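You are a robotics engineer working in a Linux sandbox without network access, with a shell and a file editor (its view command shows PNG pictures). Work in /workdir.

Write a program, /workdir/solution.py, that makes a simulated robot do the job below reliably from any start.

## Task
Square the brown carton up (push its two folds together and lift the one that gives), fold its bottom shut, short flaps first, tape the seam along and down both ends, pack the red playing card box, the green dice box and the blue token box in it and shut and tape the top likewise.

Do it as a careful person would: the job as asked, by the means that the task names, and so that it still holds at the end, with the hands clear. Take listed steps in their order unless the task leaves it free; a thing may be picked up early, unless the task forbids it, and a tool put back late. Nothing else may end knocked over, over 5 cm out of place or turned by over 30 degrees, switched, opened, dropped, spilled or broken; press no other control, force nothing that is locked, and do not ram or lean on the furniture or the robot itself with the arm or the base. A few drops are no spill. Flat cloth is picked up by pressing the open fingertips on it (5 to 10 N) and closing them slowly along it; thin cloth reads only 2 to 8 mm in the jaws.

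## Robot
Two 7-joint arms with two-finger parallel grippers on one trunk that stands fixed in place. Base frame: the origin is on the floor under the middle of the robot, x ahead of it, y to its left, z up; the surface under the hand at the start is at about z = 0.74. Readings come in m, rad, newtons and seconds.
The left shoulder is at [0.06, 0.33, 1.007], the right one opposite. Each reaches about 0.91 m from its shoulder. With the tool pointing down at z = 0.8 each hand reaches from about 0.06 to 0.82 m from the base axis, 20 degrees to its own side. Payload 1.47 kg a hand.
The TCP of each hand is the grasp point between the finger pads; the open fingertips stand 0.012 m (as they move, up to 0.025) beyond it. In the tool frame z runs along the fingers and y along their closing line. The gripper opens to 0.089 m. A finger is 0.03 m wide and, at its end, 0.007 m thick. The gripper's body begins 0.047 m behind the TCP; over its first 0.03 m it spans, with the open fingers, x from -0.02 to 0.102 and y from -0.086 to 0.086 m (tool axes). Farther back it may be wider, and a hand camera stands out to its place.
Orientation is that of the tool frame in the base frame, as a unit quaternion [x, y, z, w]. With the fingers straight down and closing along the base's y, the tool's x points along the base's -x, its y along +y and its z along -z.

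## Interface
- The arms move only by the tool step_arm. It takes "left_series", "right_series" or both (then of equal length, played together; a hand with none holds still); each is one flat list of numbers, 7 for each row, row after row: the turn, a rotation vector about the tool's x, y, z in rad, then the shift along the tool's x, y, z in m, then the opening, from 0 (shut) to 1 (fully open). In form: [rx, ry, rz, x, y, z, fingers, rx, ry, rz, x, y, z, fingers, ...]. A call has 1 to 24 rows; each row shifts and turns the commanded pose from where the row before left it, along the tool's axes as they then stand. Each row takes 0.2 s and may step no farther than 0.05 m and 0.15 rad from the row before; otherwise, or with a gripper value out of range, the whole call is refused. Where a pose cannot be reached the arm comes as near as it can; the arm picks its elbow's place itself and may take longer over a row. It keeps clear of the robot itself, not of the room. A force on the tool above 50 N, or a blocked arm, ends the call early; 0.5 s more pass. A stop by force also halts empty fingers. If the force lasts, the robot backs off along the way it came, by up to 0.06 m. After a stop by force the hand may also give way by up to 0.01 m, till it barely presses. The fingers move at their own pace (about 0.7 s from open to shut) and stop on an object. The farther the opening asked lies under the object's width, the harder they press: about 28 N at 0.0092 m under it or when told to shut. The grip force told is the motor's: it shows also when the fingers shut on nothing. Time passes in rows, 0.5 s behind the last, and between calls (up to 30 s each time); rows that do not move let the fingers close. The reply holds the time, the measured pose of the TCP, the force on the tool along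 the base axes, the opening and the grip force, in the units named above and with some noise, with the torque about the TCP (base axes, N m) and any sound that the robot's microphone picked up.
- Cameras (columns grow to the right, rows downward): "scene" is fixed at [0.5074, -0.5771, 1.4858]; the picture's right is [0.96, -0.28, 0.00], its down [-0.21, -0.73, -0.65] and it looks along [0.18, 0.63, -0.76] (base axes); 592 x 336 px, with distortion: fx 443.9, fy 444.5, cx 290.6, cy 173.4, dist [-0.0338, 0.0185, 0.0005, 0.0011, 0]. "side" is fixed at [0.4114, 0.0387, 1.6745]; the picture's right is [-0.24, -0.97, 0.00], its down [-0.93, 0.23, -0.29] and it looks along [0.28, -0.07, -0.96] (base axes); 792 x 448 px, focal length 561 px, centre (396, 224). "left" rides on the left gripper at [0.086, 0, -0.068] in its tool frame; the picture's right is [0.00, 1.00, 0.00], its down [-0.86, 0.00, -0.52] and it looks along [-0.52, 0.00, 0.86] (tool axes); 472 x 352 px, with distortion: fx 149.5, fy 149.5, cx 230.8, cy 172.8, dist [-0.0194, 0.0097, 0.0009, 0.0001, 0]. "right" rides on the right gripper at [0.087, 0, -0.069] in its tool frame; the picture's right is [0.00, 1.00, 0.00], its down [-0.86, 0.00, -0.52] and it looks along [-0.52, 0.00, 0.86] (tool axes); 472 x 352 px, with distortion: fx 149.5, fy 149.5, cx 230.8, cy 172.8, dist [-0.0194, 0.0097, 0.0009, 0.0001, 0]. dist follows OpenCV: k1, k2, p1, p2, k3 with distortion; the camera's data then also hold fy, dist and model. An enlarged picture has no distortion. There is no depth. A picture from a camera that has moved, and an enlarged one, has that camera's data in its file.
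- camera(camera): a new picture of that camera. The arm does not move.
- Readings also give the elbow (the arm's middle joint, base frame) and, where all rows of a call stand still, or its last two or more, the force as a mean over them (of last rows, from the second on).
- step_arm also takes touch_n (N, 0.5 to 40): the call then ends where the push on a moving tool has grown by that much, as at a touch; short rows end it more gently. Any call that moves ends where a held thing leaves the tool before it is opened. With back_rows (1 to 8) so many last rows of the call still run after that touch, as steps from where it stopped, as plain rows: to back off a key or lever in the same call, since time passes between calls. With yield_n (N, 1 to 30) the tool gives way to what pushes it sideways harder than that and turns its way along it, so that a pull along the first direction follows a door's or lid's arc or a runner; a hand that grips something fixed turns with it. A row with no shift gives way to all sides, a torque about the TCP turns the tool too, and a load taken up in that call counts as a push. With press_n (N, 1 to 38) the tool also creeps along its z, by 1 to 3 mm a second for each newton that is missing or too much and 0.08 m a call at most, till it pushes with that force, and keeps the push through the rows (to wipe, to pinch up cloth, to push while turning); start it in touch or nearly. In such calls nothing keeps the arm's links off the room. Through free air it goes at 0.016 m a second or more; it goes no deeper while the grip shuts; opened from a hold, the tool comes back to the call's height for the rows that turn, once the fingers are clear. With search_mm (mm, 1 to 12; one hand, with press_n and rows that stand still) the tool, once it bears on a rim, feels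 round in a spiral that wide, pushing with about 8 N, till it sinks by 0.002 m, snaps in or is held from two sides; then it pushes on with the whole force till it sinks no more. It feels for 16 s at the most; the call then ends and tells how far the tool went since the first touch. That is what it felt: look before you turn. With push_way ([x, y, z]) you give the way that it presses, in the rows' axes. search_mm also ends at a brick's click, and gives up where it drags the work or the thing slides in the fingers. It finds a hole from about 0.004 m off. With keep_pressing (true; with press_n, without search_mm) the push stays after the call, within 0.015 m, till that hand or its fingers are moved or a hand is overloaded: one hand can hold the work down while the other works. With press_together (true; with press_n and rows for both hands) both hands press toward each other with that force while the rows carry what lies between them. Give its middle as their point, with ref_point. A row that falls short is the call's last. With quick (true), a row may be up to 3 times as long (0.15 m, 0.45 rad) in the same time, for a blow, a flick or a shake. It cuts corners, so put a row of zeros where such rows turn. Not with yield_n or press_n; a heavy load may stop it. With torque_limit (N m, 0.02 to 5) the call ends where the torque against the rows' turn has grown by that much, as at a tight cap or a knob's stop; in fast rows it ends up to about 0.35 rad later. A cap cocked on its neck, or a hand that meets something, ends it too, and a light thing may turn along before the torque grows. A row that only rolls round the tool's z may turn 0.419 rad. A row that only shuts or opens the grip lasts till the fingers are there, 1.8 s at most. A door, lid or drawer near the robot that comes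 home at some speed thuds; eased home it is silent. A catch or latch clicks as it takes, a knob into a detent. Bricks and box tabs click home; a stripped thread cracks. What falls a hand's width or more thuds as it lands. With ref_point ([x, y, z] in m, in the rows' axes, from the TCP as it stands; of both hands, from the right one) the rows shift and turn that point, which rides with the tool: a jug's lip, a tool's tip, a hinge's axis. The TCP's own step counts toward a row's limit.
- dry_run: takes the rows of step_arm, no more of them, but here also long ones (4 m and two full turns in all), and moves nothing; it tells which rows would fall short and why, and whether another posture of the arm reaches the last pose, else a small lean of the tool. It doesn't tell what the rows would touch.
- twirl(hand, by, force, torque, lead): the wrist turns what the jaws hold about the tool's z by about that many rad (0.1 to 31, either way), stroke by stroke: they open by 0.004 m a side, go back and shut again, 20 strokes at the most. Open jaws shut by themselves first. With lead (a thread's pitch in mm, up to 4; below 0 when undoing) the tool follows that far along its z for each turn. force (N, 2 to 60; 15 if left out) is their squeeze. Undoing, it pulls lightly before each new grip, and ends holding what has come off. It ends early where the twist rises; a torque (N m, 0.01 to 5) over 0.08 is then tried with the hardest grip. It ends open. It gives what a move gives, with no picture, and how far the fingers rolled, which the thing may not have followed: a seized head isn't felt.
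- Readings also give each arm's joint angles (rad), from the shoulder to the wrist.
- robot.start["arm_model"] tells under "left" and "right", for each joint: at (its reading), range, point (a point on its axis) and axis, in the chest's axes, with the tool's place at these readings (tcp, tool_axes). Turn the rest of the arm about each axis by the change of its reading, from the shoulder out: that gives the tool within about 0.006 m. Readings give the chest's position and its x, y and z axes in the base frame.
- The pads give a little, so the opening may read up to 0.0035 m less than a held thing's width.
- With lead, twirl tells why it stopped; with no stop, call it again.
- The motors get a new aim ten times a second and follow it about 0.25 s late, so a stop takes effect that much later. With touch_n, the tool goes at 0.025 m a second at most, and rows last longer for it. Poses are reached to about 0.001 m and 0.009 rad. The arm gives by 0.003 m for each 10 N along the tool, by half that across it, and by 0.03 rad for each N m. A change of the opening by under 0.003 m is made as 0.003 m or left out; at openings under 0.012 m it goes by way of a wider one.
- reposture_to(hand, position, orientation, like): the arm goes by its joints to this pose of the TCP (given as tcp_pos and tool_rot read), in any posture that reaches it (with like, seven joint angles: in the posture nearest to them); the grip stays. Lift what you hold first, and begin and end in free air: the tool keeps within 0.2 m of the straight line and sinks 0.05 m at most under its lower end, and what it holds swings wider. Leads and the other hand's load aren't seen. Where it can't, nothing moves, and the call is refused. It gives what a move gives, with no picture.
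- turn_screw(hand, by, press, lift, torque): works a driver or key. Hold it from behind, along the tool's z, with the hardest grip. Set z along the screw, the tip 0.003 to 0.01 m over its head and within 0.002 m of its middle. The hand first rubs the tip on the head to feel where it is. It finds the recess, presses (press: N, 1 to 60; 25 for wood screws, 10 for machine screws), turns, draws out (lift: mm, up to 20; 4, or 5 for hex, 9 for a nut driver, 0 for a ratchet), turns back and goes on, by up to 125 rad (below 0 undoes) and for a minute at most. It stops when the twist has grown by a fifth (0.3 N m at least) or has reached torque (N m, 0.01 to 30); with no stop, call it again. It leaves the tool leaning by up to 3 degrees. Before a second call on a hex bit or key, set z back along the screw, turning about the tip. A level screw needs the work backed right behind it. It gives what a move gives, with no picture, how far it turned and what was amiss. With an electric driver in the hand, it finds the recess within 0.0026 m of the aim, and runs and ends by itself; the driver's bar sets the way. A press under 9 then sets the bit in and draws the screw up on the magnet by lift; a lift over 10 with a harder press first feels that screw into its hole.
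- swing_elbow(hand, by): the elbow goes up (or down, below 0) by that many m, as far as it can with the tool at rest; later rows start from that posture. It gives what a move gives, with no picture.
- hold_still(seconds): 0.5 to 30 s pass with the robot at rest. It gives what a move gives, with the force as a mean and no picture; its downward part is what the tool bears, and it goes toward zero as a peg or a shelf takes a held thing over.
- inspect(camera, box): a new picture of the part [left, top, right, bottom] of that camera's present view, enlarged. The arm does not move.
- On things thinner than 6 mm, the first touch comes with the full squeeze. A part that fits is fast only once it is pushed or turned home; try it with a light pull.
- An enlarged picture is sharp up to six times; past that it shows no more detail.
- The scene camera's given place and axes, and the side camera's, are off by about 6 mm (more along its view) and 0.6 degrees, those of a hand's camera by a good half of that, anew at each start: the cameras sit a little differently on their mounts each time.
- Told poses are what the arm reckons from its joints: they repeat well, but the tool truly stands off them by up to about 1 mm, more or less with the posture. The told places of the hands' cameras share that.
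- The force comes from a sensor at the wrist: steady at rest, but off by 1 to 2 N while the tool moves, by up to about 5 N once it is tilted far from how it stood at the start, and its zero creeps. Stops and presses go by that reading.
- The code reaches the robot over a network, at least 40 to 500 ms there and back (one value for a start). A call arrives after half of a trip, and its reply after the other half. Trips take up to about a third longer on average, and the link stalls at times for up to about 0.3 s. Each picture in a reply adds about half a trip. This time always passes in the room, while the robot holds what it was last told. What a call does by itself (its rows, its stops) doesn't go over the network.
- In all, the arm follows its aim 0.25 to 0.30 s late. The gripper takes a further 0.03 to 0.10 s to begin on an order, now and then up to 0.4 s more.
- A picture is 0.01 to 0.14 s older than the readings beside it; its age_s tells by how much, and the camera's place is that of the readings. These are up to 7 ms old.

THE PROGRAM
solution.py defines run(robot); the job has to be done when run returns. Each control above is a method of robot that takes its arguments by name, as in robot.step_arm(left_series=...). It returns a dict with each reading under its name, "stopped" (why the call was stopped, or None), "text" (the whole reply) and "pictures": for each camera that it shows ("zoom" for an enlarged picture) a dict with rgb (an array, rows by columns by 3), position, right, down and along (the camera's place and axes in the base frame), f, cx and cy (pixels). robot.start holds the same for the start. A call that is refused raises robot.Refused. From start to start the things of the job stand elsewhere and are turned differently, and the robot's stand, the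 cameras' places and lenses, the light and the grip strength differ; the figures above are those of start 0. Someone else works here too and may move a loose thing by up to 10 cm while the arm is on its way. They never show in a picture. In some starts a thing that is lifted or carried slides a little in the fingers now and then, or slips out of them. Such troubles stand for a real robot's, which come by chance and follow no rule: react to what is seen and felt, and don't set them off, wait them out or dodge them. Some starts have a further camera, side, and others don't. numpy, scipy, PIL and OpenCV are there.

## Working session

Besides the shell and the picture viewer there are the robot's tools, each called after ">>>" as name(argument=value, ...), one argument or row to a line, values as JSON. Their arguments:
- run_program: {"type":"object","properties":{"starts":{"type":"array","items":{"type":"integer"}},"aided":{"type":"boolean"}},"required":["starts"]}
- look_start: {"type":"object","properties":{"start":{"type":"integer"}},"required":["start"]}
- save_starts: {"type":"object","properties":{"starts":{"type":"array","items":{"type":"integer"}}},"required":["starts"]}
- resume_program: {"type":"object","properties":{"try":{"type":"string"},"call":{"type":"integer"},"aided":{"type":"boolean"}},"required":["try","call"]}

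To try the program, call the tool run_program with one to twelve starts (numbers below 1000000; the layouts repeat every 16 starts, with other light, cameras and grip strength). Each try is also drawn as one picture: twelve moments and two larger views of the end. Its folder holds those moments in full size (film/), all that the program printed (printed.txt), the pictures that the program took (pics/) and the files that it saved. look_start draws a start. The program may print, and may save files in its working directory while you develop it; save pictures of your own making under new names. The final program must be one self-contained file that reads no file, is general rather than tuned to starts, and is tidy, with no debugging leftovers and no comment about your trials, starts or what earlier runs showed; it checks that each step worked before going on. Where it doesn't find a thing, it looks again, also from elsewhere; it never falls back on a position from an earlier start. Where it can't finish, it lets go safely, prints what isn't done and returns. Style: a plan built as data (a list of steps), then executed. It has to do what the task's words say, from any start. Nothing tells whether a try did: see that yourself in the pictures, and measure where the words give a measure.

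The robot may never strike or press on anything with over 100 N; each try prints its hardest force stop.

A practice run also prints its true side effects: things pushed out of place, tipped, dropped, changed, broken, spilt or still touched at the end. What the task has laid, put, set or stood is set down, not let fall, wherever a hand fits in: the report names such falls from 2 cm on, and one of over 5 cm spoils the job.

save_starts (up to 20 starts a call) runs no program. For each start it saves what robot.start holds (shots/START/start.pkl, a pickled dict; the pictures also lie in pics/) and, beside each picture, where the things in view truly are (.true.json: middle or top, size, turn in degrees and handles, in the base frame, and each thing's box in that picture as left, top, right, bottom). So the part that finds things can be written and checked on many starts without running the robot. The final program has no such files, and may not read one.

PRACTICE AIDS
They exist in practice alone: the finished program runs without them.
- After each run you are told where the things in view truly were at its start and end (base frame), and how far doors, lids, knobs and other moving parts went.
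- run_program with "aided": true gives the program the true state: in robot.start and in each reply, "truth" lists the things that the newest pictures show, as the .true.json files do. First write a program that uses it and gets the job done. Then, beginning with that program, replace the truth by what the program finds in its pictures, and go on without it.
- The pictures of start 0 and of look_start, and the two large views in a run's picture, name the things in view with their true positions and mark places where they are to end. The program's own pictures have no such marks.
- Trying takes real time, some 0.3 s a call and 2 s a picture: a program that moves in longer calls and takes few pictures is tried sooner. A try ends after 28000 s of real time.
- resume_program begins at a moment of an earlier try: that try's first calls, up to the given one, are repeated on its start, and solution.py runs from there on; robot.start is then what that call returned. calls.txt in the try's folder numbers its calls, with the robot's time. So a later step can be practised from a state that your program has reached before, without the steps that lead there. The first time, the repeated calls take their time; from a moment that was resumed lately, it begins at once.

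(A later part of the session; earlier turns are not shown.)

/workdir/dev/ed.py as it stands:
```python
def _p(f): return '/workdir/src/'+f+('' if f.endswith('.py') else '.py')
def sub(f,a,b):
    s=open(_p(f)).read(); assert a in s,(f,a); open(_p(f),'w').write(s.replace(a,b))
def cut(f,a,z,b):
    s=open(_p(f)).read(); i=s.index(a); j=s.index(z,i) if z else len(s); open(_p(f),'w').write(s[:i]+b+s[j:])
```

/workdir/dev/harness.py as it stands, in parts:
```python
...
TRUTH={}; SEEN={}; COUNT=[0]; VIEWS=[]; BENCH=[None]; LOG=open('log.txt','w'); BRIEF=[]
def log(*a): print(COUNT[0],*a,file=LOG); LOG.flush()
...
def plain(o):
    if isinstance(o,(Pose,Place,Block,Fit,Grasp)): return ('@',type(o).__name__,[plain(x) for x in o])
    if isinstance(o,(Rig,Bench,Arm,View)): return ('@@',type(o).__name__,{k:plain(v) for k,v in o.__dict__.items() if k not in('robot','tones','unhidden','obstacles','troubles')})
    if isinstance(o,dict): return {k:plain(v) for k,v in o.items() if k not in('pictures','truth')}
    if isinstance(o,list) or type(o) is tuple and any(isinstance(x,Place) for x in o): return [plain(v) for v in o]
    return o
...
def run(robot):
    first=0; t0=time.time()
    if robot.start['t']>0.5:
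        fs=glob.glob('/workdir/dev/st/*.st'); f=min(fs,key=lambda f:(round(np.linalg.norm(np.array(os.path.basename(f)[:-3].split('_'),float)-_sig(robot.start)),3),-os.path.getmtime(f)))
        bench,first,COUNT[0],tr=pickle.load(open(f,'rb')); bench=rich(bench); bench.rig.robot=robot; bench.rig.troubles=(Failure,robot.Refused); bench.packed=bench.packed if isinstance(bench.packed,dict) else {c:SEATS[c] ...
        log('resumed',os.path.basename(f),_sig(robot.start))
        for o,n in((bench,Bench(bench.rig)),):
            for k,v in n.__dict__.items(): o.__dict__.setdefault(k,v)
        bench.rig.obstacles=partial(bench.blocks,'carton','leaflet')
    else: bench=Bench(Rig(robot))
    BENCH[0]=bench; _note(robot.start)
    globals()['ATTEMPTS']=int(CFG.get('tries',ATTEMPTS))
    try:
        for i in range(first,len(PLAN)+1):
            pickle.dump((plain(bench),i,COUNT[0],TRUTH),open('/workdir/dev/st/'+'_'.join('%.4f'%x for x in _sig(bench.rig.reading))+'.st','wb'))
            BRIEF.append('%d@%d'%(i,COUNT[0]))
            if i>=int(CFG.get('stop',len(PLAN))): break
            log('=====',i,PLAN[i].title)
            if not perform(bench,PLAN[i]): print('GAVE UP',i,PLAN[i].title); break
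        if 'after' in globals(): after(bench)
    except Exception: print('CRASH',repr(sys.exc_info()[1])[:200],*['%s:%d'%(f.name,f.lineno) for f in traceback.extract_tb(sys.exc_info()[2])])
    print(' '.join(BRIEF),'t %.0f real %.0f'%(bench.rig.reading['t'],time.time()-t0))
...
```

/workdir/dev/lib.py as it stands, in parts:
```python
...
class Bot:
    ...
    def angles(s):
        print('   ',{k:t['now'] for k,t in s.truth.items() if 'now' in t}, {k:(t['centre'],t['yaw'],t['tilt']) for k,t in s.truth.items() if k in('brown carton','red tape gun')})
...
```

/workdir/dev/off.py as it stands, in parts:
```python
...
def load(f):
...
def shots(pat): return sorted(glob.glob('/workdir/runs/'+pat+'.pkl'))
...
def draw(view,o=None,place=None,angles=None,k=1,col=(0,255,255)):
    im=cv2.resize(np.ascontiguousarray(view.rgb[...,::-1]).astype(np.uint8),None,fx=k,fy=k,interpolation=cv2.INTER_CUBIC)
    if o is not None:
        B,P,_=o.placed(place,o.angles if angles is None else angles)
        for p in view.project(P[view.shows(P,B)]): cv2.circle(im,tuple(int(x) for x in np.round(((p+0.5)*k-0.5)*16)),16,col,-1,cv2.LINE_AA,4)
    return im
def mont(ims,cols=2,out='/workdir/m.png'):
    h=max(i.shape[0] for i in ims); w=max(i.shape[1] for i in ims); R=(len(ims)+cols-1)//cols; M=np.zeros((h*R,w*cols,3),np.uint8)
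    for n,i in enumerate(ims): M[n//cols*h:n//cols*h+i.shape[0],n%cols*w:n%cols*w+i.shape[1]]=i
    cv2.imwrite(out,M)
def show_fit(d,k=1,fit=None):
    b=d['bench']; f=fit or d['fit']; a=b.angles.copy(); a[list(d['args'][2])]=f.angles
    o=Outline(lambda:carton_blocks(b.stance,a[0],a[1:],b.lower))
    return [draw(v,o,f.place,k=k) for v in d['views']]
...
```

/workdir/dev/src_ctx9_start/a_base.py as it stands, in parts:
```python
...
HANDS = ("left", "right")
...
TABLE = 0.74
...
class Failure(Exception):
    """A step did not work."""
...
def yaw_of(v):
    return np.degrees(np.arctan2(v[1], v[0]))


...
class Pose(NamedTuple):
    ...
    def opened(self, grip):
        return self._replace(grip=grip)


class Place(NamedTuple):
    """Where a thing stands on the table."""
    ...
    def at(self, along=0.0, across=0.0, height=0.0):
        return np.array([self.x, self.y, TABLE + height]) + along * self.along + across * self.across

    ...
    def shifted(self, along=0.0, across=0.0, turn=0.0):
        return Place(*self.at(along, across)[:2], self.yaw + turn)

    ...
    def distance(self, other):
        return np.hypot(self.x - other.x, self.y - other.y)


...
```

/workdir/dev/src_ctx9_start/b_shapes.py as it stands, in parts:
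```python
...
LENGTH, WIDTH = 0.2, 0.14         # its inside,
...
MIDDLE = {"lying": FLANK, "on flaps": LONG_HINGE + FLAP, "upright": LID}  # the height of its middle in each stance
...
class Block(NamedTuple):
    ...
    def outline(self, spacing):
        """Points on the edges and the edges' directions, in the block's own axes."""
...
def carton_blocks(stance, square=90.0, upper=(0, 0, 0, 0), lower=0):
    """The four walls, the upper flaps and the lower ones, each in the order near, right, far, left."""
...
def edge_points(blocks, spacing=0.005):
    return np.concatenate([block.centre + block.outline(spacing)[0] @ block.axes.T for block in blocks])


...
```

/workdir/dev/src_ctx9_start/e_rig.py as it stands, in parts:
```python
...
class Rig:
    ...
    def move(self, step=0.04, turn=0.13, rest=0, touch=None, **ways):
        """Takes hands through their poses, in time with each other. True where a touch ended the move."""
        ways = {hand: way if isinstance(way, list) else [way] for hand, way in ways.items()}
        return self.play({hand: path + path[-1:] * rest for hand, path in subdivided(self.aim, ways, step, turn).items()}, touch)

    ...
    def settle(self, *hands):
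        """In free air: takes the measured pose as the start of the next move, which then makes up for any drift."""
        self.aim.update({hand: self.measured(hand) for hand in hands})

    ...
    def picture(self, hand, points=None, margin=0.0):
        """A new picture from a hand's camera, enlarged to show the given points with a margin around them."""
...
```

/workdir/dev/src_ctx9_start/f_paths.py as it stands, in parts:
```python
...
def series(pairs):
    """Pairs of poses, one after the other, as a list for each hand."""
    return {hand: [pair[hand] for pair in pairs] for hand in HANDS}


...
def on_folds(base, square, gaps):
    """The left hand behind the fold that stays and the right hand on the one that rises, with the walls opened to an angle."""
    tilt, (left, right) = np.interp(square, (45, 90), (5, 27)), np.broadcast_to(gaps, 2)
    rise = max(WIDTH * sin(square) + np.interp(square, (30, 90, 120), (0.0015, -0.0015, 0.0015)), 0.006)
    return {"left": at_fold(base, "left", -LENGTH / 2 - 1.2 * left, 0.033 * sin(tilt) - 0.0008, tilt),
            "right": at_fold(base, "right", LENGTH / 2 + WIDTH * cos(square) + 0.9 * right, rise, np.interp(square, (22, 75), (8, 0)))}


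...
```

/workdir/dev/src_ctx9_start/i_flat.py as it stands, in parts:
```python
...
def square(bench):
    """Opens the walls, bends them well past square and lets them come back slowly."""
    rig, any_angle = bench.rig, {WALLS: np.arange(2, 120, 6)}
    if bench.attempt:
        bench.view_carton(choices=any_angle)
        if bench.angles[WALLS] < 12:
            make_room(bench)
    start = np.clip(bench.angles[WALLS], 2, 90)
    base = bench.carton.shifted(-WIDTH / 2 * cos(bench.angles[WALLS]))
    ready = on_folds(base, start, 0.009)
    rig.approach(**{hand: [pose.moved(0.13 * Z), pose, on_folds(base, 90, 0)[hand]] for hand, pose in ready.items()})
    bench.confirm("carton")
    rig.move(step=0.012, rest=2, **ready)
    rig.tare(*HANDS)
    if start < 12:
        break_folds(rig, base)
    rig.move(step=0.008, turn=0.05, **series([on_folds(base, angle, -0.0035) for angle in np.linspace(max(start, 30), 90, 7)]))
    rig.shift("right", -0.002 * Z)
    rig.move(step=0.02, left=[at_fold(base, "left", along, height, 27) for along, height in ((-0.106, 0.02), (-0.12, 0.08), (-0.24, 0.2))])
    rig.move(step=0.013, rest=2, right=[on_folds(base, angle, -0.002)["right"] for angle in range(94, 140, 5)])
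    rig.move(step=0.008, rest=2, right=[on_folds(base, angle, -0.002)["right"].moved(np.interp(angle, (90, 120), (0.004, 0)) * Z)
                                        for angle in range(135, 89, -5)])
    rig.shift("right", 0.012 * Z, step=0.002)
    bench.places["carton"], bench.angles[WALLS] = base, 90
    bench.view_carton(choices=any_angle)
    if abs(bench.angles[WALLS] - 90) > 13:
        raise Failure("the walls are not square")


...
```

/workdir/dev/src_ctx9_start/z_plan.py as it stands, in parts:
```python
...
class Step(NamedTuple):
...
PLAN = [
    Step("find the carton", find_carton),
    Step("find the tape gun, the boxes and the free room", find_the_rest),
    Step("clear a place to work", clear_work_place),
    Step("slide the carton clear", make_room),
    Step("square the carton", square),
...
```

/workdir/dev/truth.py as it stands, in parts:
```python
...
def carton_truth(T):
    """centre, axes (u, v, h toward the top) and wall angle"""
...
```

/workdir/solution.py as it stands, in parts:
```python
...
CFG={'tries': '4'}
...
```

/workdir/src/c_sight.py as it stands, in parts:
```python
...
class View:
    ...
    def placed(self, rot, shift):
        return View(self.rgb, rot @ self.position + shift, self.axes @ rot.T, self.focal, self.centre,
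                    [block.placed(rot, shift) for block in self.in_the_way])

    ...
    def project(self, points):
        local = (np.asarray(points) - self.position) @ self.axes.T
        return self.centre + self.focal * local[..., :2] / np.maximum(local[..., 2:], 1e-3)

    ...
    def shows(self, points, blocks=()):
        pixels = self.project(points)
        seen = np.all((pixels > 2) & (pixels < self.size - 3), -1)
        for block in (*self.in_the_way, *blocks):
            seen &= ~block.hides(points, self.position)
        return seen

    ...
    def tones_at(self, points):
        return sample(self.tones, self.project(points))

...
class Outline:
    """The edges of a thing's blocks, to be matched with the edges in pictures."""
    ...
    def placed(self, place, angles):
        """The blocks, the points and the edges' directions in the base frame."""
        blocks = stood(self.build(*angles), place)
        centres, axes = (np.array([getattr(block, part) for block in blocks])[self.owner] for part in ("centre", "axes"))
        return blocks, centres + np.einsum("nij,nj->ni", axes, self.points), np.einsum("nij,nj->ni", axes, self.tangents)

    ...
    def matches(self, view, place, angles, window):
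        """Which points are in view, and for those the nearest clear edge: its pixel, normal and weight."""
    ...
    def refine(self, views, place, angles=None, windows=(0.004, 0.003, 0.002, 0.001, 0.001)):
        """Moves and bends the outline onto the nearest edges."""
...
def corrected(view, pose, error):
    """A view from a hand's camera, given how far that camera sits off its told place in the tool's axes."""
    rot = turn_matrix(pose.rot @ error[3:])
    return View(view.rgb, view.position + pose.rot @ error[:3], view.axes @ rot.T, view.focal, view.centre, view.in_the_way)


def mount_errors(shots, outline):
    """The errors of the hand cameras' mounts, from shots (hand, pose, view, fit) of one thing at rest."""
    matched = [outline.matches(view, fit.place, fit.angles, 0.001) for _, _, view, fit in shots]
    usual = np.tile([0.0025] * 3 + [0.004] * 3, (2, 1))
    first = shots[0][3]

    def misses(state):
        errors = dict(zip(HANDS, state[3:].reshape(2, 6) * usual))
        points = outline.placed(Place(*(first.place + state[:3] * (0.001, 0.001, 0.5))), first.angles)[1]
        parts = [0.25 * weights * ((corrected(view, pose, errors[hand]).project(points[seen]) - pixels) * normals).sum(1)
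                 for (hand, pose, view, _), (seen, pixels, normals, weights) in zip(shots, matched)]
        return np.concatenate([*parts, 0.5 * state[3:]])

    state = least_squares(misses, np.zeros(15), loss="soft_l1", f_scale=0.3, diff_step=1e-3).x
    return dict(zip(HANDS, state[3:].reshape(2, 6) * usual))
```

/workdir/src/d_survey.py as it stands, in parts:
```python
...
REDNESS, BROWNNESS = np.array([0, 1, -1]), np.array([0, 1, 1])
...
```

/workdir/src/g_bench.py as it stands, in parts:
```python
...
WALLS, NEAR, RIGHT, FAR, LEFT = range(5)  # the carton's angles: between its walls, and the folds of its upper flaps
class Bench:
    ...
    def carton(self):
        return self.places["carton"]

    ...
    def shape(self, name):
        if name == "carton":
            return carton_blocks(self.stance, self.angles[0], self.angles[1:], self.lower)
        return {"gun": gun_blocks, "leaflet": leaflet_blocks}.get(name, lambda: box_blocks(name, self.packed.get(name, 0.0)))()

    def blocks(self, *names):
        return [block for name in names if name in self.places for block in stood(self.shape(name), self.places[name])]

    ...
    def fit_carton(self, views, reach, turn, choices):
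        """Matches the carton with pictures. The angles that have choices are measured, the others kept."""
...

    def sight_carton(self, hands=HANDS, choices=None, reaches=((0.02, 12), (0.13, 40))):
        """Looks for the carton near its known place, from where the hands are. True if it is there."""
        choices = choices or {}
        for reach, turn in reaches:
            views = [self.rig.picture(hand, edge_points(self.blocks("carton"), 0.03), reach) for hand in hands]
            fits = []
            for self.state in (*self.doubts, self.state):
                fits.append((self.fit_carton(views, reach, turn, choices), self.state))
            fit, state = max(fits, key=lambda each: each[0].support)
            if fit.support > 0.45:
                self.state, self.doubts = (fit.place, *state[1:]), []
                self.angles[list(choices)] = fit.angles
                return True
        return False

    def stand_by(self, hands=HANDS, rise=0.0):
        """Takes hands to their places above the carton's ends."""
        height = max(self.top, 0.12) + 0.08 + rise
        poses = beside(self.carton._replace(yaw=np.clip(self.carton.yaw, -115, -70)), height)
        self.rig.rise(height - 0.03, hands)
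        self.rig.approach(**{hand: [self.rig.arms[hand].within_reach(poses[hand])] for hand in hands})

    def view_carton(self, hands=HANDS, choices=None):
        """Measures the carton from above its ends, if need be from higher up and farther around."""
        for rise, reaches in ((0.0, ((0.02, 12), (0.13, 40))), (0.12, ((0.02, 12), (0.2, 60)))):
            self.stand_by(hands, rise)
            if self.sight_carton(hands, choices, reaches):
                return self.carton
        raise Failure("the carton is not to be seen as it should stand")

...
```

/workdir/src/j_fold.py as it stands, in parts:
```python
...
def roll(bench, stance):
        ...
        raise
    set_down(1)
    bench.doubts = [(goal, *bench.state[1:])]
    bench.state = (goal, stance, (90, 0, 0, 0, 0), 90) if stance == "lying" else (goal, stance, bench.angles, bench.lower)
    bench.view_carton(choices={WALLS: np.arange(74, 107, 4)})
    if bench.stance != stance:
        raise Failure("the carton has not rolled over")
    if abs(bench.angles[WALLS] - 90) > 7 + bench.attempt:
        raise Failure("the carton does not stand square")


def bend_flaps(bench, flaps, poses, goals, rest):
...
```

View /workdir/m.png

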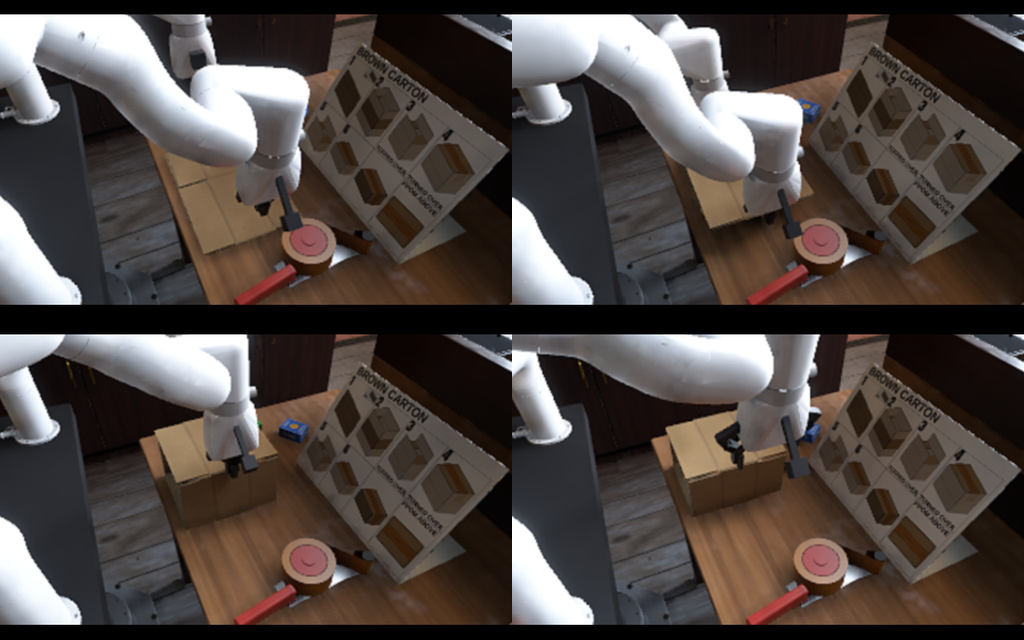

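```bash
cd /workdir; for r in runs/05[56]*; do echo -n "$r "; grep MOUNT $r/log.txt | cut -d' ' -f3- | tr '\n' ' '; python - $r <<'E'
import re,sys,numpy as np
r=np.array([[float(x) for x in m.groups()] for m in re.finditer(r'sup (\S+) .*ERR (\S+) (\S+) (\S+) z',open(sys.argv[1]+'/log.txt').read())]); r=r[np.hypot(r[:,1],r[:,2])<9]
print('sup',np.percentile(r[:,0],[0,10,50]).round(2),'err',np.median(r[:,1:],0).round(1),np.abs(r[:,1:]).max(0))
E
done; cd dev; cat > t_m.py <<'E'
from off import *
d=load(shots('055_start15/shot_*_mount')[0]); b=d['bench']; o=Outline(lambda:b.shape('carton'))
print([ (np.round(f.place,4),round(f.support,2)) for f in d['fits']])
ims=[draw(v,o,f.place,k=1) for v,f in list(zip(d['views'],d['fits']))[:2]]
d=load(shots('055_start15/shot_0161_carton')[0]); ims+=show_fit(d)
d=load(shots('056_start1/shot_0289_blue')[0]); b=d['bench']; ims.append(draw(d['views'][0],Outline(lambda:b.shape('blue')),b.places['blue']))
mont([cv2.resize(i,None,fx=500/i.shape[1],fy=500/i.shape[1]) for i in ims],3)
E
python t_m.py
```

```text
runs/055_start15 [-1.9 -0.8  3.4  0.6  4.8 11.9] [ 3.9 -2.1 -1.2 -0.5 -5.6 13.4] sup [0.51 0.53 0.6 ] err [ 0.5 -1.1 -0.8] [1.7 7.3 1. ]
runs/055_start2 [ -4.2  -0.7   3.8  -1.  -15.7  -5.3] [ 0.6  2.7 -2.7 -0.9  5.5 -3.1] sup [0.46 0.63 0.7 ] err [-1.1  1.6  0.2] [2.7 2.3 0.5]
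runs/055_start25 [-0.7  1.7  2.6 -7.4  1.7  8.1] [-2.6  3.   2.5 -0.1 -2.2  3.7] sup [0.53 0.66 0.74] err [-0.8 -0.1 -0.3] [1.5 3.  0.6]
runs/055_start8 [-0.7 -3.5  3.8 -0.2 -0.9  1.7] [ 0.6  4.3  6.2  8.1 -7.3  9.2] sup [0.49 0.6  0.69] err [-0.5 -1.1 -0.2] [1.4 3.5 0.8]
runs/056_start1 [-0.2 -0.7  1.7  0.8  0.9  1.9] [-1.4  2.1  3.9 -1.8 -0.1  7.2] sup [0.44 0.77 0.82] err [-0.3  0.2  0. ] [1.  2.2 0.3]
runs/056_start3 [ 5.9  0.  -2.9  0.3 -4.  -1.4] [ 0.3 -0.8 -3.7  2.4  2.2  6.5] sup [0.4  0.65 0.75] err [-0.2  0.5 -0.1] [1.4 2.5 0.4]
runs/056_start4 [6.  0.  1.  0.1 8.2 6.1] [ 3.4  0.5 -2.6  4.6 -1.5  1. ] sup [0.77 0.78 0.82] err [-0.4 -0.5 -0.1] [0.5 0.7 0.1]
runs/056_start5 [-4.6 -1.4  2.6  1.2  4.2 -2.1] [ 2.  -2.7 -2.2  1.2 -0.7  5.3] sup [0.47 0.7  0.78] err [-0.5 -0.8  0. ] [1.1 2.1 0.5]
[(array([  0.6759,  -0.1769, -74.6994]), np.float32(0.6)), (array([  0.6668,  -0.1737, -75.2104]), np.float32(0.57)), (array([  0.6752,  -0.1775, -74.8464]), np.float32(0.49)), (array([  0.6647,  -0.1744, -74.8867]), np.float32(0.6)), (array([  0.6721,  -0.1783, -75.522 ]), np.float32(0.46)), (array([  0.6656,  -0.1775, -74.5405]), np.float32(0.57))]
```

View /workdir/m.png

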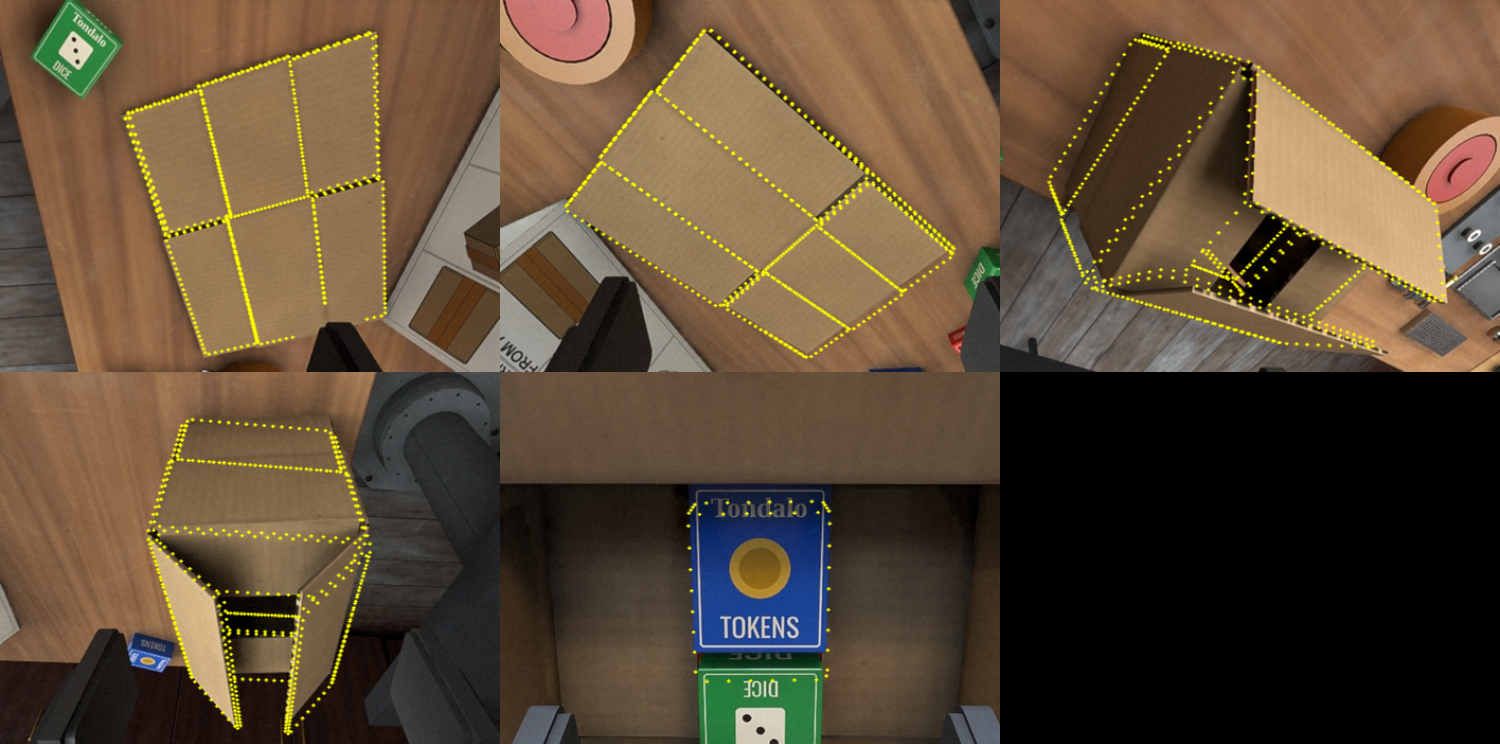

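```bash
cd /workdir/dev; cat > t_m.py <<'E'
from off import *
import re
def new_errors(shots, outline, windows):
    usual = np.tile([0.0025] * 3 + [0.004] * 3, (2, 1))
    first = np.mean([s[3].place for s in shots],0)
    def unpacked(state):
        errors = dict(zip(HANDS, state[3:].reshape(2, 6) * usual))
        return Place(*(first + state[:3] * (0.001, 0.001, 0.5))), [corrected(view, pose, errors[hand]) for hand, pose, view, _ in shots]
    def misses(state):
        place, views = unpacked(state)
        points = outline.placed(place, ())[1]
        parts = [0.25 * weights * ((view.project(points[seen]) - pixels) * normals).sum(1) for view, (seen, pixels, normals, weights) in zip(views, matched)]
        return np.concatenate([*parts, 0.5 * state[3:]])
    matched = [outline.matches(view, fit.place, (), windows[0]) for _, _, view, fit in shots]
    state=np.zeros(15)
    for window in windows:
        state = least_squares(misses, state, loss="soft_l1", f_scale=0.3, diff_step=1e-3,ftol=1e-4).x
        place,views=unpacked(state)
        matched=[outline.matches(view,place,(),window) for view in views]
    return dict(zip(HANDS, state[3:].reshape(2, 6) * usual))
def judge(run,E,old):
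    R=[]
    for f in shots(run+'/shot_*_carton')[::3][:10]:
        d=load(f); b=d['bench']; c=carton_truth(d['T'])
        if c is None or abs(c[0][2]-TABLE-MIDDLE[b.stance])>.003 and c[2]>5 or np.hypot(*(c[0][:2]-d['fit'].place[:2]))>.01: continue
        V=[corrected(v,v.pose,E[v.hand]-old[v.hand]) for v in d['views']]
        a=b.angles.copy(); a[list(d['args'][2])]=d['fit'].angles; a[0]=c[2] if b.lower==0 else 180-c[2]
        o=Outline(lambda:carton_blocks(b.stance,a[0],a[1:],b.lower)); T=Place(*c[0][:2],yaw_of(c[1][:,0]))
        for v in V: ft=o.refine([v],T); R.append([ft.support,1e3*ft.place.distance(T),abs(ft.place.yaw-T.yaw)])
    return '%.2f %.1f %.2f'%tuple(np.mean(R,0))
for f in shots(sys.argv[1]+'/shot_*_mount'):
    run=f.split('/')[-2]; d=load(f); b=d['bench']; o=Outline(lambda:b.shape('carton'))
    S=[(v.hand,v.pose,v,ft) for v,ft in zip(d['views'],d['fits'])]; old=mount_errors(S,o)
    print(run,'old',judge(run,old,old),*['| '+judge(run,new_errors(S,o,w),old) for w in((.003,.002,.002,.001,.001),(.002,.001,.001))],flush=True)
E
timeout 570 python t_m.py '055*' > /tmp/a.txt & timeout 570 python t_m.py '056*'; wait; cat /tmp/a.txt
```

```text
056_start1 old 0.82 0.5 0.13 | 0.82 0.5 0.13 | 0.82 0.5 0.13
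056_start3 old 0.75 0.9 0.15 | 0.79 0.7 0.16 | 0.79 0.7 0.15
056_start4 old 0.83 0.8 0.09 | 0.84 0.8 0.07 | 0.84 0.8 0.07
056_start5 old 0.75 0.9 0.13 | 0.77 0.6 0.13 | 0.77 0.7 0.13
055_start15 old 0.62 1.3 0.77 | 0.78 1.2 0.14 | 0.77 1.2 0.20
055_start2 old 0.73 2.1 0.14 | 0.72 2.1 0.16 | 0.72 2.1 0.15
055_start25 old 0.74 1.0 0.32 | 0.74 0.9 0.32 | 0.74 1.0 0.32
055_start8 old 0.69 1.4 0.17 | 0.75 0.8 0.15 | 0.75 0.8 0.15
```

```bash
cd /workdir/dev; python - <<'E'
from ed import *
cut('c_sight','def mount_errors',None,'''def mount_errors(shots, outline):
    """The errors of the hand cameras' mounts, from shots (hand, pose, view, fit) of one thing at rest."""
    usual, middle = np.tile([0.0025] * 3 + [0.004] * 3, (2, 1)), np.mean([fit.place for *_, fit in shots], 0)

    def meaning(state):
        errors = dict(zip(HANDS, state[3:].reshape(2, 6) * usual))
        views = [corrected(view, pose, errors[hand]) for hand, pose, view, _ in shots]
        return errors, views, Place(*(middle + state[:3] * (0.001, 0.001, 0.5)))

    def misses(state):
        _, views, place = meaning(state)
        points = outline.placed(place, ())[1]
        parts = [0.25 * weights * ((view.project(points[seen]) - pixels) * normals).sum(1)
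                 for view, (seen, pixels, normals, weights) in zip(views, matched)]
        return np.concatenate([*parts, 0.5 * state[3:]])

    best, matched = np.zeros(15), [outline.matches(view, fit.place, (), 0.003) for *_, view, fit in shots]
    for window in (0.003, 0.002, 0.002, 0.001, 0.001):
        best = least_squares(misses, best, loss="soft_l1", f_scale=0.3, diff_step=1e-3, ftol=1e-4).x
        errors, views, place = meaning(best)
        matched = [outline.matches(view, place, (), window) for view in views]
    return errors
''')
sub('i_flat','''    rig.move(step=0.013, rest=2, right=[on_folds(base, angle, -0.002)["right"] for angle in range(94, 140, 5)])
''','''    rig.move(step=0.01, right=[on_folds(base, angle, -0.002)["right"] for angle in range(94, 130, 5)])
    rig.move(step=0.003, rest=2, touch=12, right=on_folds(base, 137.5, -0.002)["right"])
''')
sub('i_flat','''    bench.places["carton"], bench.angles[WALLS] = base, 90
''','')
sub('i_flat','''    rig.move(step=0.008, turn=0.05, **series(''','''    bench.doubts = [bench.state]
    bench.places["carton"], bench.angles[WALLS] = base, 90
    rig.move(step=0.008, turn=0.05, **series(''')
sub('j_fold','''        raise Failure("the carton does not stand square")
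''','''        raise Failure("the carton does not stand square")
    bench.angles[WALLS] = (bench.angles[WALLS] + 90) / 2  # the folded flaps draw it toward square
''')
cut('g_bench','    def sight_carton','    def stand_by','''    def likeliest(self, hands, choices, reach, turn):
        """Of the states that the carton may be in, the one that new pictures bear out best, after how well they do."""
        states = (*self.doubts, self.state)
        views = [self.rig.picture(hand, edge_points(self.blocks("carton"), 0.03), reach) for hand in hands]
        found = []
        for self.state in states:
            fit = self.fit_carton(views, reach, turn, choices)
            self.places["carton"], self.angles[list(choices)] = fit.place, fit.angles
            found.append((fit.support, self.state))
        self.state = states[-1]
        return max(found, key=itemgetter(0))

    def sight_carton(self, hands=HANDS, choices=None, around=(0.13, 40)):
        """Looks for the carton from where the hands are: at its known place and, unless it is plainly there, around it."""
        look, known = partial(self.likeliest, hands, choices or {}), self.state
        support, state = look(0.02, 12)
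        if support < 0.6:
            self.state = look(*around)[1]
            support, state = max((support, state), look(0.02, 12), key=itemgetter(0))
        self.state, self.doubts = (state, []) if support > 0.5 else (known, self.doubts)
        return support > 0.5

''')
sub('g_bench','''        for rise, reaches in ((0.0, ((0.02, 12), (0.13, 40))), (0.12, ((0.02, 12), (0.2, 60)))):
            self.stand_by(hands, rise)
            if self.sight_carton(hands, choices, reaches):''','''        for rise, around in ((0.0, (0.13, 40)), (0.12, (0.2, 60))):
            self.stand_by(hands, rise)
            if self.sight_carton(hands, choices, around):''')
E
sed -n 1,30p ../src/a_base.py; cd ..; for r in runs/05[356]*; do python - $r <<'E'
import re,sys,numpy as np
B={}
for l in open(sys.argv[1]+'/log.txt'):
    m=re.match(r'(\d+) FIT (.*?) at.*sup (\S+) (.*)',l)
    if m: B[m[1]]=max(B.get(m[1],(0,)),(float(m[3]),m[1],m[2]))
print(sys.argv[1][5:],sorted(B.values())[:3])
E
done
```

```text
"""Square a flat carton, tape its bottom, pack three boxes and tape its top.

The job is the list PLAN at the end of this file. Everything is found with the two hand
cameras just before it is touched, and every step checks its own result.
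Lengths are in metres, angles in degrees unless they are joint angles.
"""
import itertools
import re
from contextlib import suppress
from functools import cached_property, lru_cache, partial
from typing import NamedTuple

import cv2
import numpy as np
from scipy.ndimage import uniform_filter
from scipy.optimize import least_squares
from scipy.spatial.transform import Rotation

X, Y, Z = np.eye(3)
HANDS = ("left", "right")
SIDE = {"left": -1, "right": 1}  # the end of the carton, along its length, that each hand works at
TABLE = 0.74
FREE_AIR = 0.34  # from this height over the table on, a hand may swing freely,
GUN_HANG = 0.15  # and this much higher with the tape gun
FULL_OPENING = 0.0888
FULL_STRETCH = 0.63
LINK_RADIUS = 0.046


class Failure(Exception):
053_start0 [(0.71, '178', 'on flaps n2'), (0.72, '388', 'upright n2'), (0.73, '100', 'on flaps n2')]
053_start12 [(0.5, '187', 'on flaps n2'), (0.5, '207', 'lying n2'), (0.51, '210', 'lying n2')]
053_start15 [(0.5, '215', 'lying n2'), (0.52, '218', 'lying n2'), (0.53, '120', 'on flaps n2')]
053_start2 [(0.65, '102', 'on flaps n2'), (0.66, '35', 'lying n2'), (0.69, '67', 'lying n2')]
055_start15 [(0.51, '56', 'lying n2'), (0.53, '29', 'lying n2'), (0.53, '76', 'lying n2')]
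055_start2 [(0.61, '35', 'lying n2'), (0.63, '106', 'on flaps n2'), (0.63, '141', 'on flaps n1')]
055_start25 [(0.63, '211', 'lying n2'), (0.66, '204', 'lying n2'), (0.66, '207', 'lying n2')]
055_start8 [(0.56, '303', 'upright n1'), (0.6, '203', 'lying n2'), (0.6, '206', 'lying n2')]
056_start1 [(0.75, '282', 'upright n1'), (0.76, '115', 'on flaps n1'), (0.77, '172', 'on flaps n2')]
056_start3 [(0.62, '207', 'lying n2'), (0.64, '162', 'on flaps n1'), (0.66, '201', 'lying n2')]
056_start4 [(0.3, '56', 'lying n2'), (0.35, '58', 'lying n2'), (0.36, '67', 'lying n2')]
056_start5 [(0.66, '29', 'lying n2'), (0.69, '396', 'upright n2'), (0.71, '210', 'lying n2')]
```

```bash
cd /workdir/dev; cat > t_b.py <<'E'
from off import *
G=[];B=[]
for f in shots('05[356]*/shot_*_carton'):
    d=load(f); b=d['bench']; c=carton_truth(d['T']); ft=d['fit']
    if c is None: continue
    b.places['carton']=ft.place; b.angles[list(d['args'][2])]=ft.angles
    P=edge_points([k._replace(half=np.multiply(k.half,0.6)) for k in b.blocks('carton')],0.02)
    t=np.concatenate([v.tones_at(P)[v.shows(P)] for v in d['views']]); sh=(t@BROWNNESS>0.25).mean()
    (G if np.hypot(*(c[0][:2]-ft.place[:2]))<.01 else B).append((round(sh,2),round(float(ft.support),2),f.split('runs/')[1][:-11]))
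print(sorted(G)[:6],len(G)); print([x for x in B if x[1]>.42])
E
python t_b.py | sed 's/np.float64//g'
```

```text
[((0.52), 0.75, '056_start1/shot_0282'), ((0.54), 0.74, '055_start25/shot_0292'), ((0.61), 0.71, '053_start15/shot_0302'), ((0.63), 0.66, '053_start15/shot_0316'), ((0.64), 0.67, '053_start12/shot_0300'), ((0.64), 0.73, '053_start15/shot_0309')] 343
[((0.84), 0.45, '056_start4/shot_0064'), ((0.55), 0.5, '056_start4/shot_0069'), ((0.66), 0.44, '056_start4/shot_0074'), ((0.86), 0.52, '056_start4/shot_0076'), ((0.91), 0.48, '056_start4/shot_0081'), ((0.89), 0.45, '056_start4/shot_0084'), ((0.9), 0.53, '056_start4/shot_0086'), ((0.95), 0.47, '056_start4/shot_0097'), ((0.95), 0.53, '056_start4/shot_0108'), ((0.89), 0.43, '056_start4/shot_0111'), ((0.89), 0.49, '056_start4/shot_0113')]
```

```bash
cd /workdir/dev; python - <<'E'
from ed import *
sub('a_base','from typing import','from operator import itemgetter\nfrom typing import')
sub('g_bench','''        self.state, self.doubts = (state, []) if support > 0.5 else (known, self.doubts)
        return support > 0.5
''','''        seen = support > 0.46
        self.state, self.doubts = (state, []) if seen else (known, self.doubts)
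        return seen
''')
E
cat > x_sq.py <<'E'
def sq2(bench):
    if not bench.attempt:
        bench.rig.settle(*HANDS); bench.rig.aim={h:p.opened(0) for h,p in bench.rig.aim.items()}
        base=bench.carton.shifted(-WIDTH/2); bench.doubts=[bench.state]; bench.places['carton'],bench.angles[WALLS]=base,90
        raise Failure('test')
    square(bench)
PLAN[4]=Step('square',sq2)
E
cat build.py | head -20; python build.py x_sq.py tries=4 stop=6
```

```text
"""usage: build.py [final] | [scratch.py] [key=value ...]   -> /workdir/solution.py"""
import sys,glob
src=''.join(open(f).read() for f in sorted(glob.glob('/workdir/src/*.py')))
args=sys.argv[1:]
if args!=['final']:
    cfg=dict(a.split('=',1) for a in args if '=' in a)
    src+='\n\nCFG=%r\n'%cfg+open('/workdir/dev/harness.py').read()
    for a in args:
        if '=' not in a: src+='\n'+open('/workdir/dev/'+a).read()
open('/workdir/solution.py','w').write(src); compile(src,'solution.py','exec')
```

>>> resume_program(
  try="056_start4",
  call=51,
  aided=true,
)

```text
start 4: the program ran to its end; ended at 197 s after 73 calls; force stops 1, the hardest at 50 N; side effects: none; picture: runs/057_start4/film.png
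truly, at the start (base frame, m): brown carton middle [0.502, -0.102, 0.742], turned -89.0 degrees; red playing card box middle [0.506, 0.102, 0.75], turned -150.0 degrees; brown carton inside top [0.462, -0.102, 0.813], turned -89.0 degrees; green dice box middle [0.649, 0.081, 0.758], turned -76.0 degrees; blue token box middle [0.764, 0.019, 0.756], turned -145.0 degrees; brown carton back bottom flap middle [0.422, -0.243, 0.751], turned to 0.0 degrees (shut 90.0, open 0.0); brown carton back wall middle [0.503, -0.242, 0.751], turned to 178.0 degrees (shut 90.0, open 0.0); brown carton right bottom flap middle [0.426, -0.273, 0.744], turned to -0.0 degrees (shut 90.0, open 0.0); brown carton right wall middle [0.504, -0.272, 0.744], turned to 2.0 degrees (shut 90.0, open 0.0); brown carton front bottom flap middle [0.42, -0.103, 0.742], turned to 0.0 degrees (shut 90.0, open 0.0); brown carton back top flap middle [0.585, -0.241, 0.751], turned to 0.0 degrees (shut 90.0, open 0.0); brown carton left bottom flap middle [0.424, -0.073, 0.748], turned to 0.0 degrees (shut 90.0, open 0.0); brown carton left wall middle [0.501, -0.072, 0.748], turned to 2.0 degrees (shut 90.0, open 0.0); brown carton front top flap middle [0.583, -0.101, 0.742], turned to 0.0 degrees (shut 90.0, open 0.0); brown carton left top flap middle [0.579, -0.071, 0.748], turned to 0.0 degrees (shut 90.0, open 0.0); red tape gun middle [0.535, -0.432, 0.769], turned 11.0 degrees
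truly, at the end (base frame, m): brown carton middle [0.469, -0.069, 0.742], turned -92.0 degrees; red playing card box middle [0.506, 0.102, 0.75], turned -150.0 degrees; brown carton inside top [0.429, -0.067, 0.813], turned -92.0 degrees; green dice box middle [0.649, 0.081, 0.758], turned -76.0 degrees; blue token box middle [0.764, 0.019, 0.756], turned -145.0 degrees; brown carton back wall middle [0.468, -0.095, 0.883], turned to 100.7 degrees (shut 90.0, open 0.0); brown carton back bottom flap middle [0.386, -0.091, 0.883], turned to 0.0 degrees (shut 90.0, open 0.0); brown carton left wall middle [0.473, 0.02, 0.813], turned to 79.3 degrees (shut 90.0, open 0.0); brown carton back top flap middle [0.549, -0.098, 0.883], turned to 0.0 degrees (shut 90.0, open 0.0); brown carton right wall middle [0.464, -0.183, 0.812], turned to 79.3 degrees (shut 90.0, open 0.0); brown carton left bottom flap middle [0.395, 0.023, 0.813], turned to 0.0 degrees (shut 90.0, open 0.0); brown carton right bottom flap middle [0.387, -0.18, 0.812], turned to 0.0 degrees (shut 90.0, open 0.0); brown carton left top flap middle [0.55, 0.017, 0.813], turned to 0.0 degrees (shut 90.0, open 0.0); brown carton right top flap middle [0.541, -0.187, 0.812], turned to 0.0 degrees (shut 90.0, open 0.0); red tape gun middle [0.535, -0.432, 0.769], turned 11.0 degrees; brown carton front bottom flap middle [0.388, -0.065, 0.742], turned to 0.1 degrees (shut 90.0, open 0.0)
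truly, parts that move: brown carton back bottom flap turns from 90 (shut) to 0 (open) degrees: 0 at the start, 0 to 0 on the way, 0 at the end; brown carton back wall turns from 90 (shut) to 0 (open) degrees: 178 at the start, 45.2 to 178 on the way, 100.7 at the end; brown carton right bottom flap turns from 90 (shut) to 0 (open) degrees: -0 at the start, -0 to -0 on the way, 0 at the end; brown carton right wall turns from 90 (shut) to 0 (open) degrees: 2 at the start, 2 to 134.8 on the way, 79.3 at the end; brown carton front bottom flap turns from 90 (shut) to 0 (open) degrees: 0 at the start, 0 to 0.1 on the way, 0.1 at the end; brown carton back top flap turns from 90 (shut) to 0 (open) degrees: 0 at the start, 0 to 0 on the way, 0 at the end; brown carton left bottom flap turns from 90 (shut) to 0 (open) degrees: 0 at the start, 0 to 0 on the way, 0 at the end; brown carton left wall turns from 90 (shut) to 0 (open) degrees: 2 at the start, 2 to 134.8 on the way, 79.3 at the end
stand it bottom up: the carton is not to be seen as it should stand
stand it bottom up: the carton is not to be seen as it should stand
stand it bottom up: the carton is not to be seen as it should stand
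stand it bottom up: the carton is not where it was
GAVE UP 5 stand it bottom up
5@62 t 197 real 175
```

```bash
cd /workdir; sed 's/ sw[-0-9]* q\[[^]]*\]//g' runs/057_start4/log.txt | cut -c1-190 | grep -v "stand_by\|back_off" | head -52
```

```text
62 resumed 1.0360_0.4689_0.1349_0.9669_0.5159_-0.1837_0.9665.st [ 1.037   0.4832  0.1623  0.9549  0.4851 -0.1176  0.8693]
62 ===== 5 stand it bottom up
65 FIT lying n2 at [  0.526  -0.029 -94.826] sup 0.36 {} ERR 57.3 25.3 -2.9 z -12.5 | walls 125 flaps [0, 0, 0, 0] 0.4s
67 FIT lying n2 at [  0.557   0.02  -86.858] sup 0.41 {} ERR 88.8 74.8 5.0 z -12.5 | walls 125 flaps [0, 0, 0, 0] 1.3s
69 FIT lying n2 at [  0.56    0.02  -87.247] sup 0.39 {} ERR 91.3 74.9 4.7 z -12.5 | walls 125 flaps [0, 0, 0, 0] 0.4s
73 FIT lying n2 at [  0.528  -0.053 -92.14 ] sup 0.29 {} ERR 59.3 28.8 0.3 z -1.0 | walls 79 flaps [0, 0, 0, 0] 0.4s
75 FIT lying n2 at [  0.46   -0.085 -89.842] sup 0.49 {} ERR -8.0 -2.7 2.6 z -1.0 | walls 79 flaps [0, 0, 0, 0] 3.5s
77 FIT lying n2 at [  0.463  -0.084 -92.207] sup 0.44 {} ERR -4.9 -2.1 0.2 z -1.0 | walls 79 flaps [0, 0, 0, 0] 0.4s
77 TROUBLE Failure('the carton is not to be seen as it should stand') view_carton:1251<roll:1462
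81 FIT lying n2 at [  0.528  -0.061 -88.455] sup 0.26 {} ERR 60.1 21.2 4.0 z -1.0 | walls 79 flaps [0, 0, 0, 0] 0.4s
83 FIT lying n2 at [  0.463  -0.083 -91.536] sup 0.53 {} ERR -4.9 -1.0 0.9 z -1.0 | walls 79 flaps [0, 0, 0, 0] 1.4s
85 FIT lying n2 at [  0.464  -0.083 -91.682] sup 0.44 {} ERR -4.5 -0.7 0.8 z -1.0 | walls 79 flaps [0, 0, 0, 0] 0.4s
89 FIT lying n2 at [  0.528  -0.053 -91.997] sup 0.31 {} ERR 59.3 29.0 0.4 z -1.0 | walls 79 flaps [0, 0, 0, 0] 0.4s
91 FIT lying n2 at [  0.462  -0.083 -91.661] sup 0.51 {} ERR -5.8 -1.3 0.8 z -1.0 | walls 79 flaps [0, 0, 0, 0] 3.5s
93 FIT lying n2 at [  0.464  -0.084 -92.019] sup 0.43 {} ERR -4.5 -1.7 0.4 z -1.0 | walls 79 flaps [0, 0, 0, 0] 0.4s
93 TROUBLE Failure('the carton is not to be seen as it should stand') view_carton:1251<roll:1462
97 FIT lying n2 at [  0.528  -0.061 -88.574] sup 0.28 {} ERR 59.9 20.9 3.9 z -1.0 | walls 79 flaps [0, 0, 0, 0] 0.4s
99 FIT lying n2 at [  0.464  -0.083 -91.737] sup 0.53 {} ERR -4.7 -1.2 0.7 z -1.0 | walls 79 flaps [0, 0, 0, 0] 1.4s
101 FIT lying n2 at [  0.464  -0.083 -91.779] sup 0.42 {} ERR -4.4 -1.0 0.7 z -1.0 | walls 79 flaps [0, 0, 0, 0] 0.4s
105 FIT lying n2 at [  0.528  -0.053 -92.132] sup 0.30 {} ERR 59.3 28.6 0.3 z -1.0 | walls 79 flaps [0, 0, 0, 0] 0.4s
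107 FIT lying n2 at [  0.46   -0.085 -90.053] sup 0.48 {} ERR -8.1 -3.4 2.4 z -1.0 | walls 79 flaps [0, 0, 0, 0] 3.5s
109 FIT lying n2 at [  0.46   -0.085 -89.987] sup 0.38 {} ERR -8.1 -3.4 2.5 z -1.0 | walls 79 flaps [0, 0, 0, 0] 0.4s
109 TROUBLE Failure('the carton is not to be seen as it should stand') view_carton:1251<roll:1462
113 FIT lying n2 at [  0.529  -0.065 -88.637] sup 0.29 {} ERR 60.5 16.6 3.8 z -1.0 | walls 79 flaps [0, 0, 0, 0] 0.4s
115 FIT lying n2 at [  0.464  -0.083 -91.622] sup 0.51 {} ERR -4.6 -1.4 0.8 z -1.0 | walls 79 flaps [0, 0, 0, 0] 1.3s
117 FIT lying n2 at [  0.464  -0.083 -91.761] sup 0.41 {} ERR -4.1 -1.3 0.7 z -1.0 | walls 79 flaps [0, 0, 0, 0] 0.4s
121 FIT lying n2 at [  0.527  -0.053 -92.008] sup 0.30 {} ERR 59.2 29.0 0.4 z -1.0 | walls 79 flaps [0, 0, 0, 0] 0.4s
123 FIT lying n2 at [  0.459  -0.087 -89.544] sup 0.45 {} ERR -8.9 -5.0 2.9 z -1.0 | walls 79 flaps [0, 0, 0, 0] 3.3s
125 FIT lying n2 at [  0.463  -0.084 -92.188] sup 0.46 {} ERR -4.8 -2.0 0.3 z -1.0 | walls 79 flaps [0, 0, 0, 0] 0.4s
126 t186 roll>approach L F[-0.4 -0.3 -0.3] w0.0/22 e0.2 R F[-0.5 -0.9 -0.7] w48.8/0 e0.6 
127 t188 roll L F[-0.2 -0.2  0.3] w0.0/22 e0.1 R F[-0.8 -0.7 -0.8] w48.8/0 e0.5 
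129 FIT lying n2 at [  0.456  -0.091 -91.972] sup 0.43 {} ERR -12.2 -9.1 0.5 z -1.0 | walls 79 flaps [0, 0, 0, 0] 0.4s
131 FIT lying n2 at [  0.457  -0.091 -91.702] sup 0.55 {} ERR -11.4 -9.2 0.7 z -1.0 | walls 79 flaps [0, 0, 0, 0] 1.3s
133 FIT lying n2 at [  0.457  -0.091 -91.695] sup 0.44 {} ERR -11.6 -8.9 0.7 z -1.0 | walls 79 flaps [0, 0, 0, 0] 0.4s
133 TROUBLE Failure('the carton is not where it was') confirm:1259<roll:1480
```

```bash
cd /workdir/dev; python - <<'E'
import glob,pickle,shutil
s=open('harness.py').read()
s=s.replace("        bench,first,COUNT[0],tr=pickle.load","        f='/workdir/runs/'+CFG['state']+'.st' if 'state' in CFG else f\n        bench,first,COUNT[0],tr=pickle.load")
s=s.replace("            BRIEF.append(","            pickle.dump((plain(bench),i,COUNT[0],TRUTH),open('%d.st'%i,'wb'))\n            BRIEF.append(")
open('harness.py','w').write(s)
for f in glob.glob('st/*.st'):
    try: b,i,c,T=pickle.load(open(f,'rb'))
    except Exception: continue
    if i==4 and c==35 and abs(T.get('red tape gun',{'centre':[0]})['centre'][0]-.535)<.003: print(f); shutil.copy(f,'../runs/056_start4/4.st')
E
python build.py x_sq.py tries=4 stop=6 state=056_start4/4
```

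```text
st/0.6600_0.4412_-0.0022_0.9397_0.4827_-0.3220_0.9402.st
```

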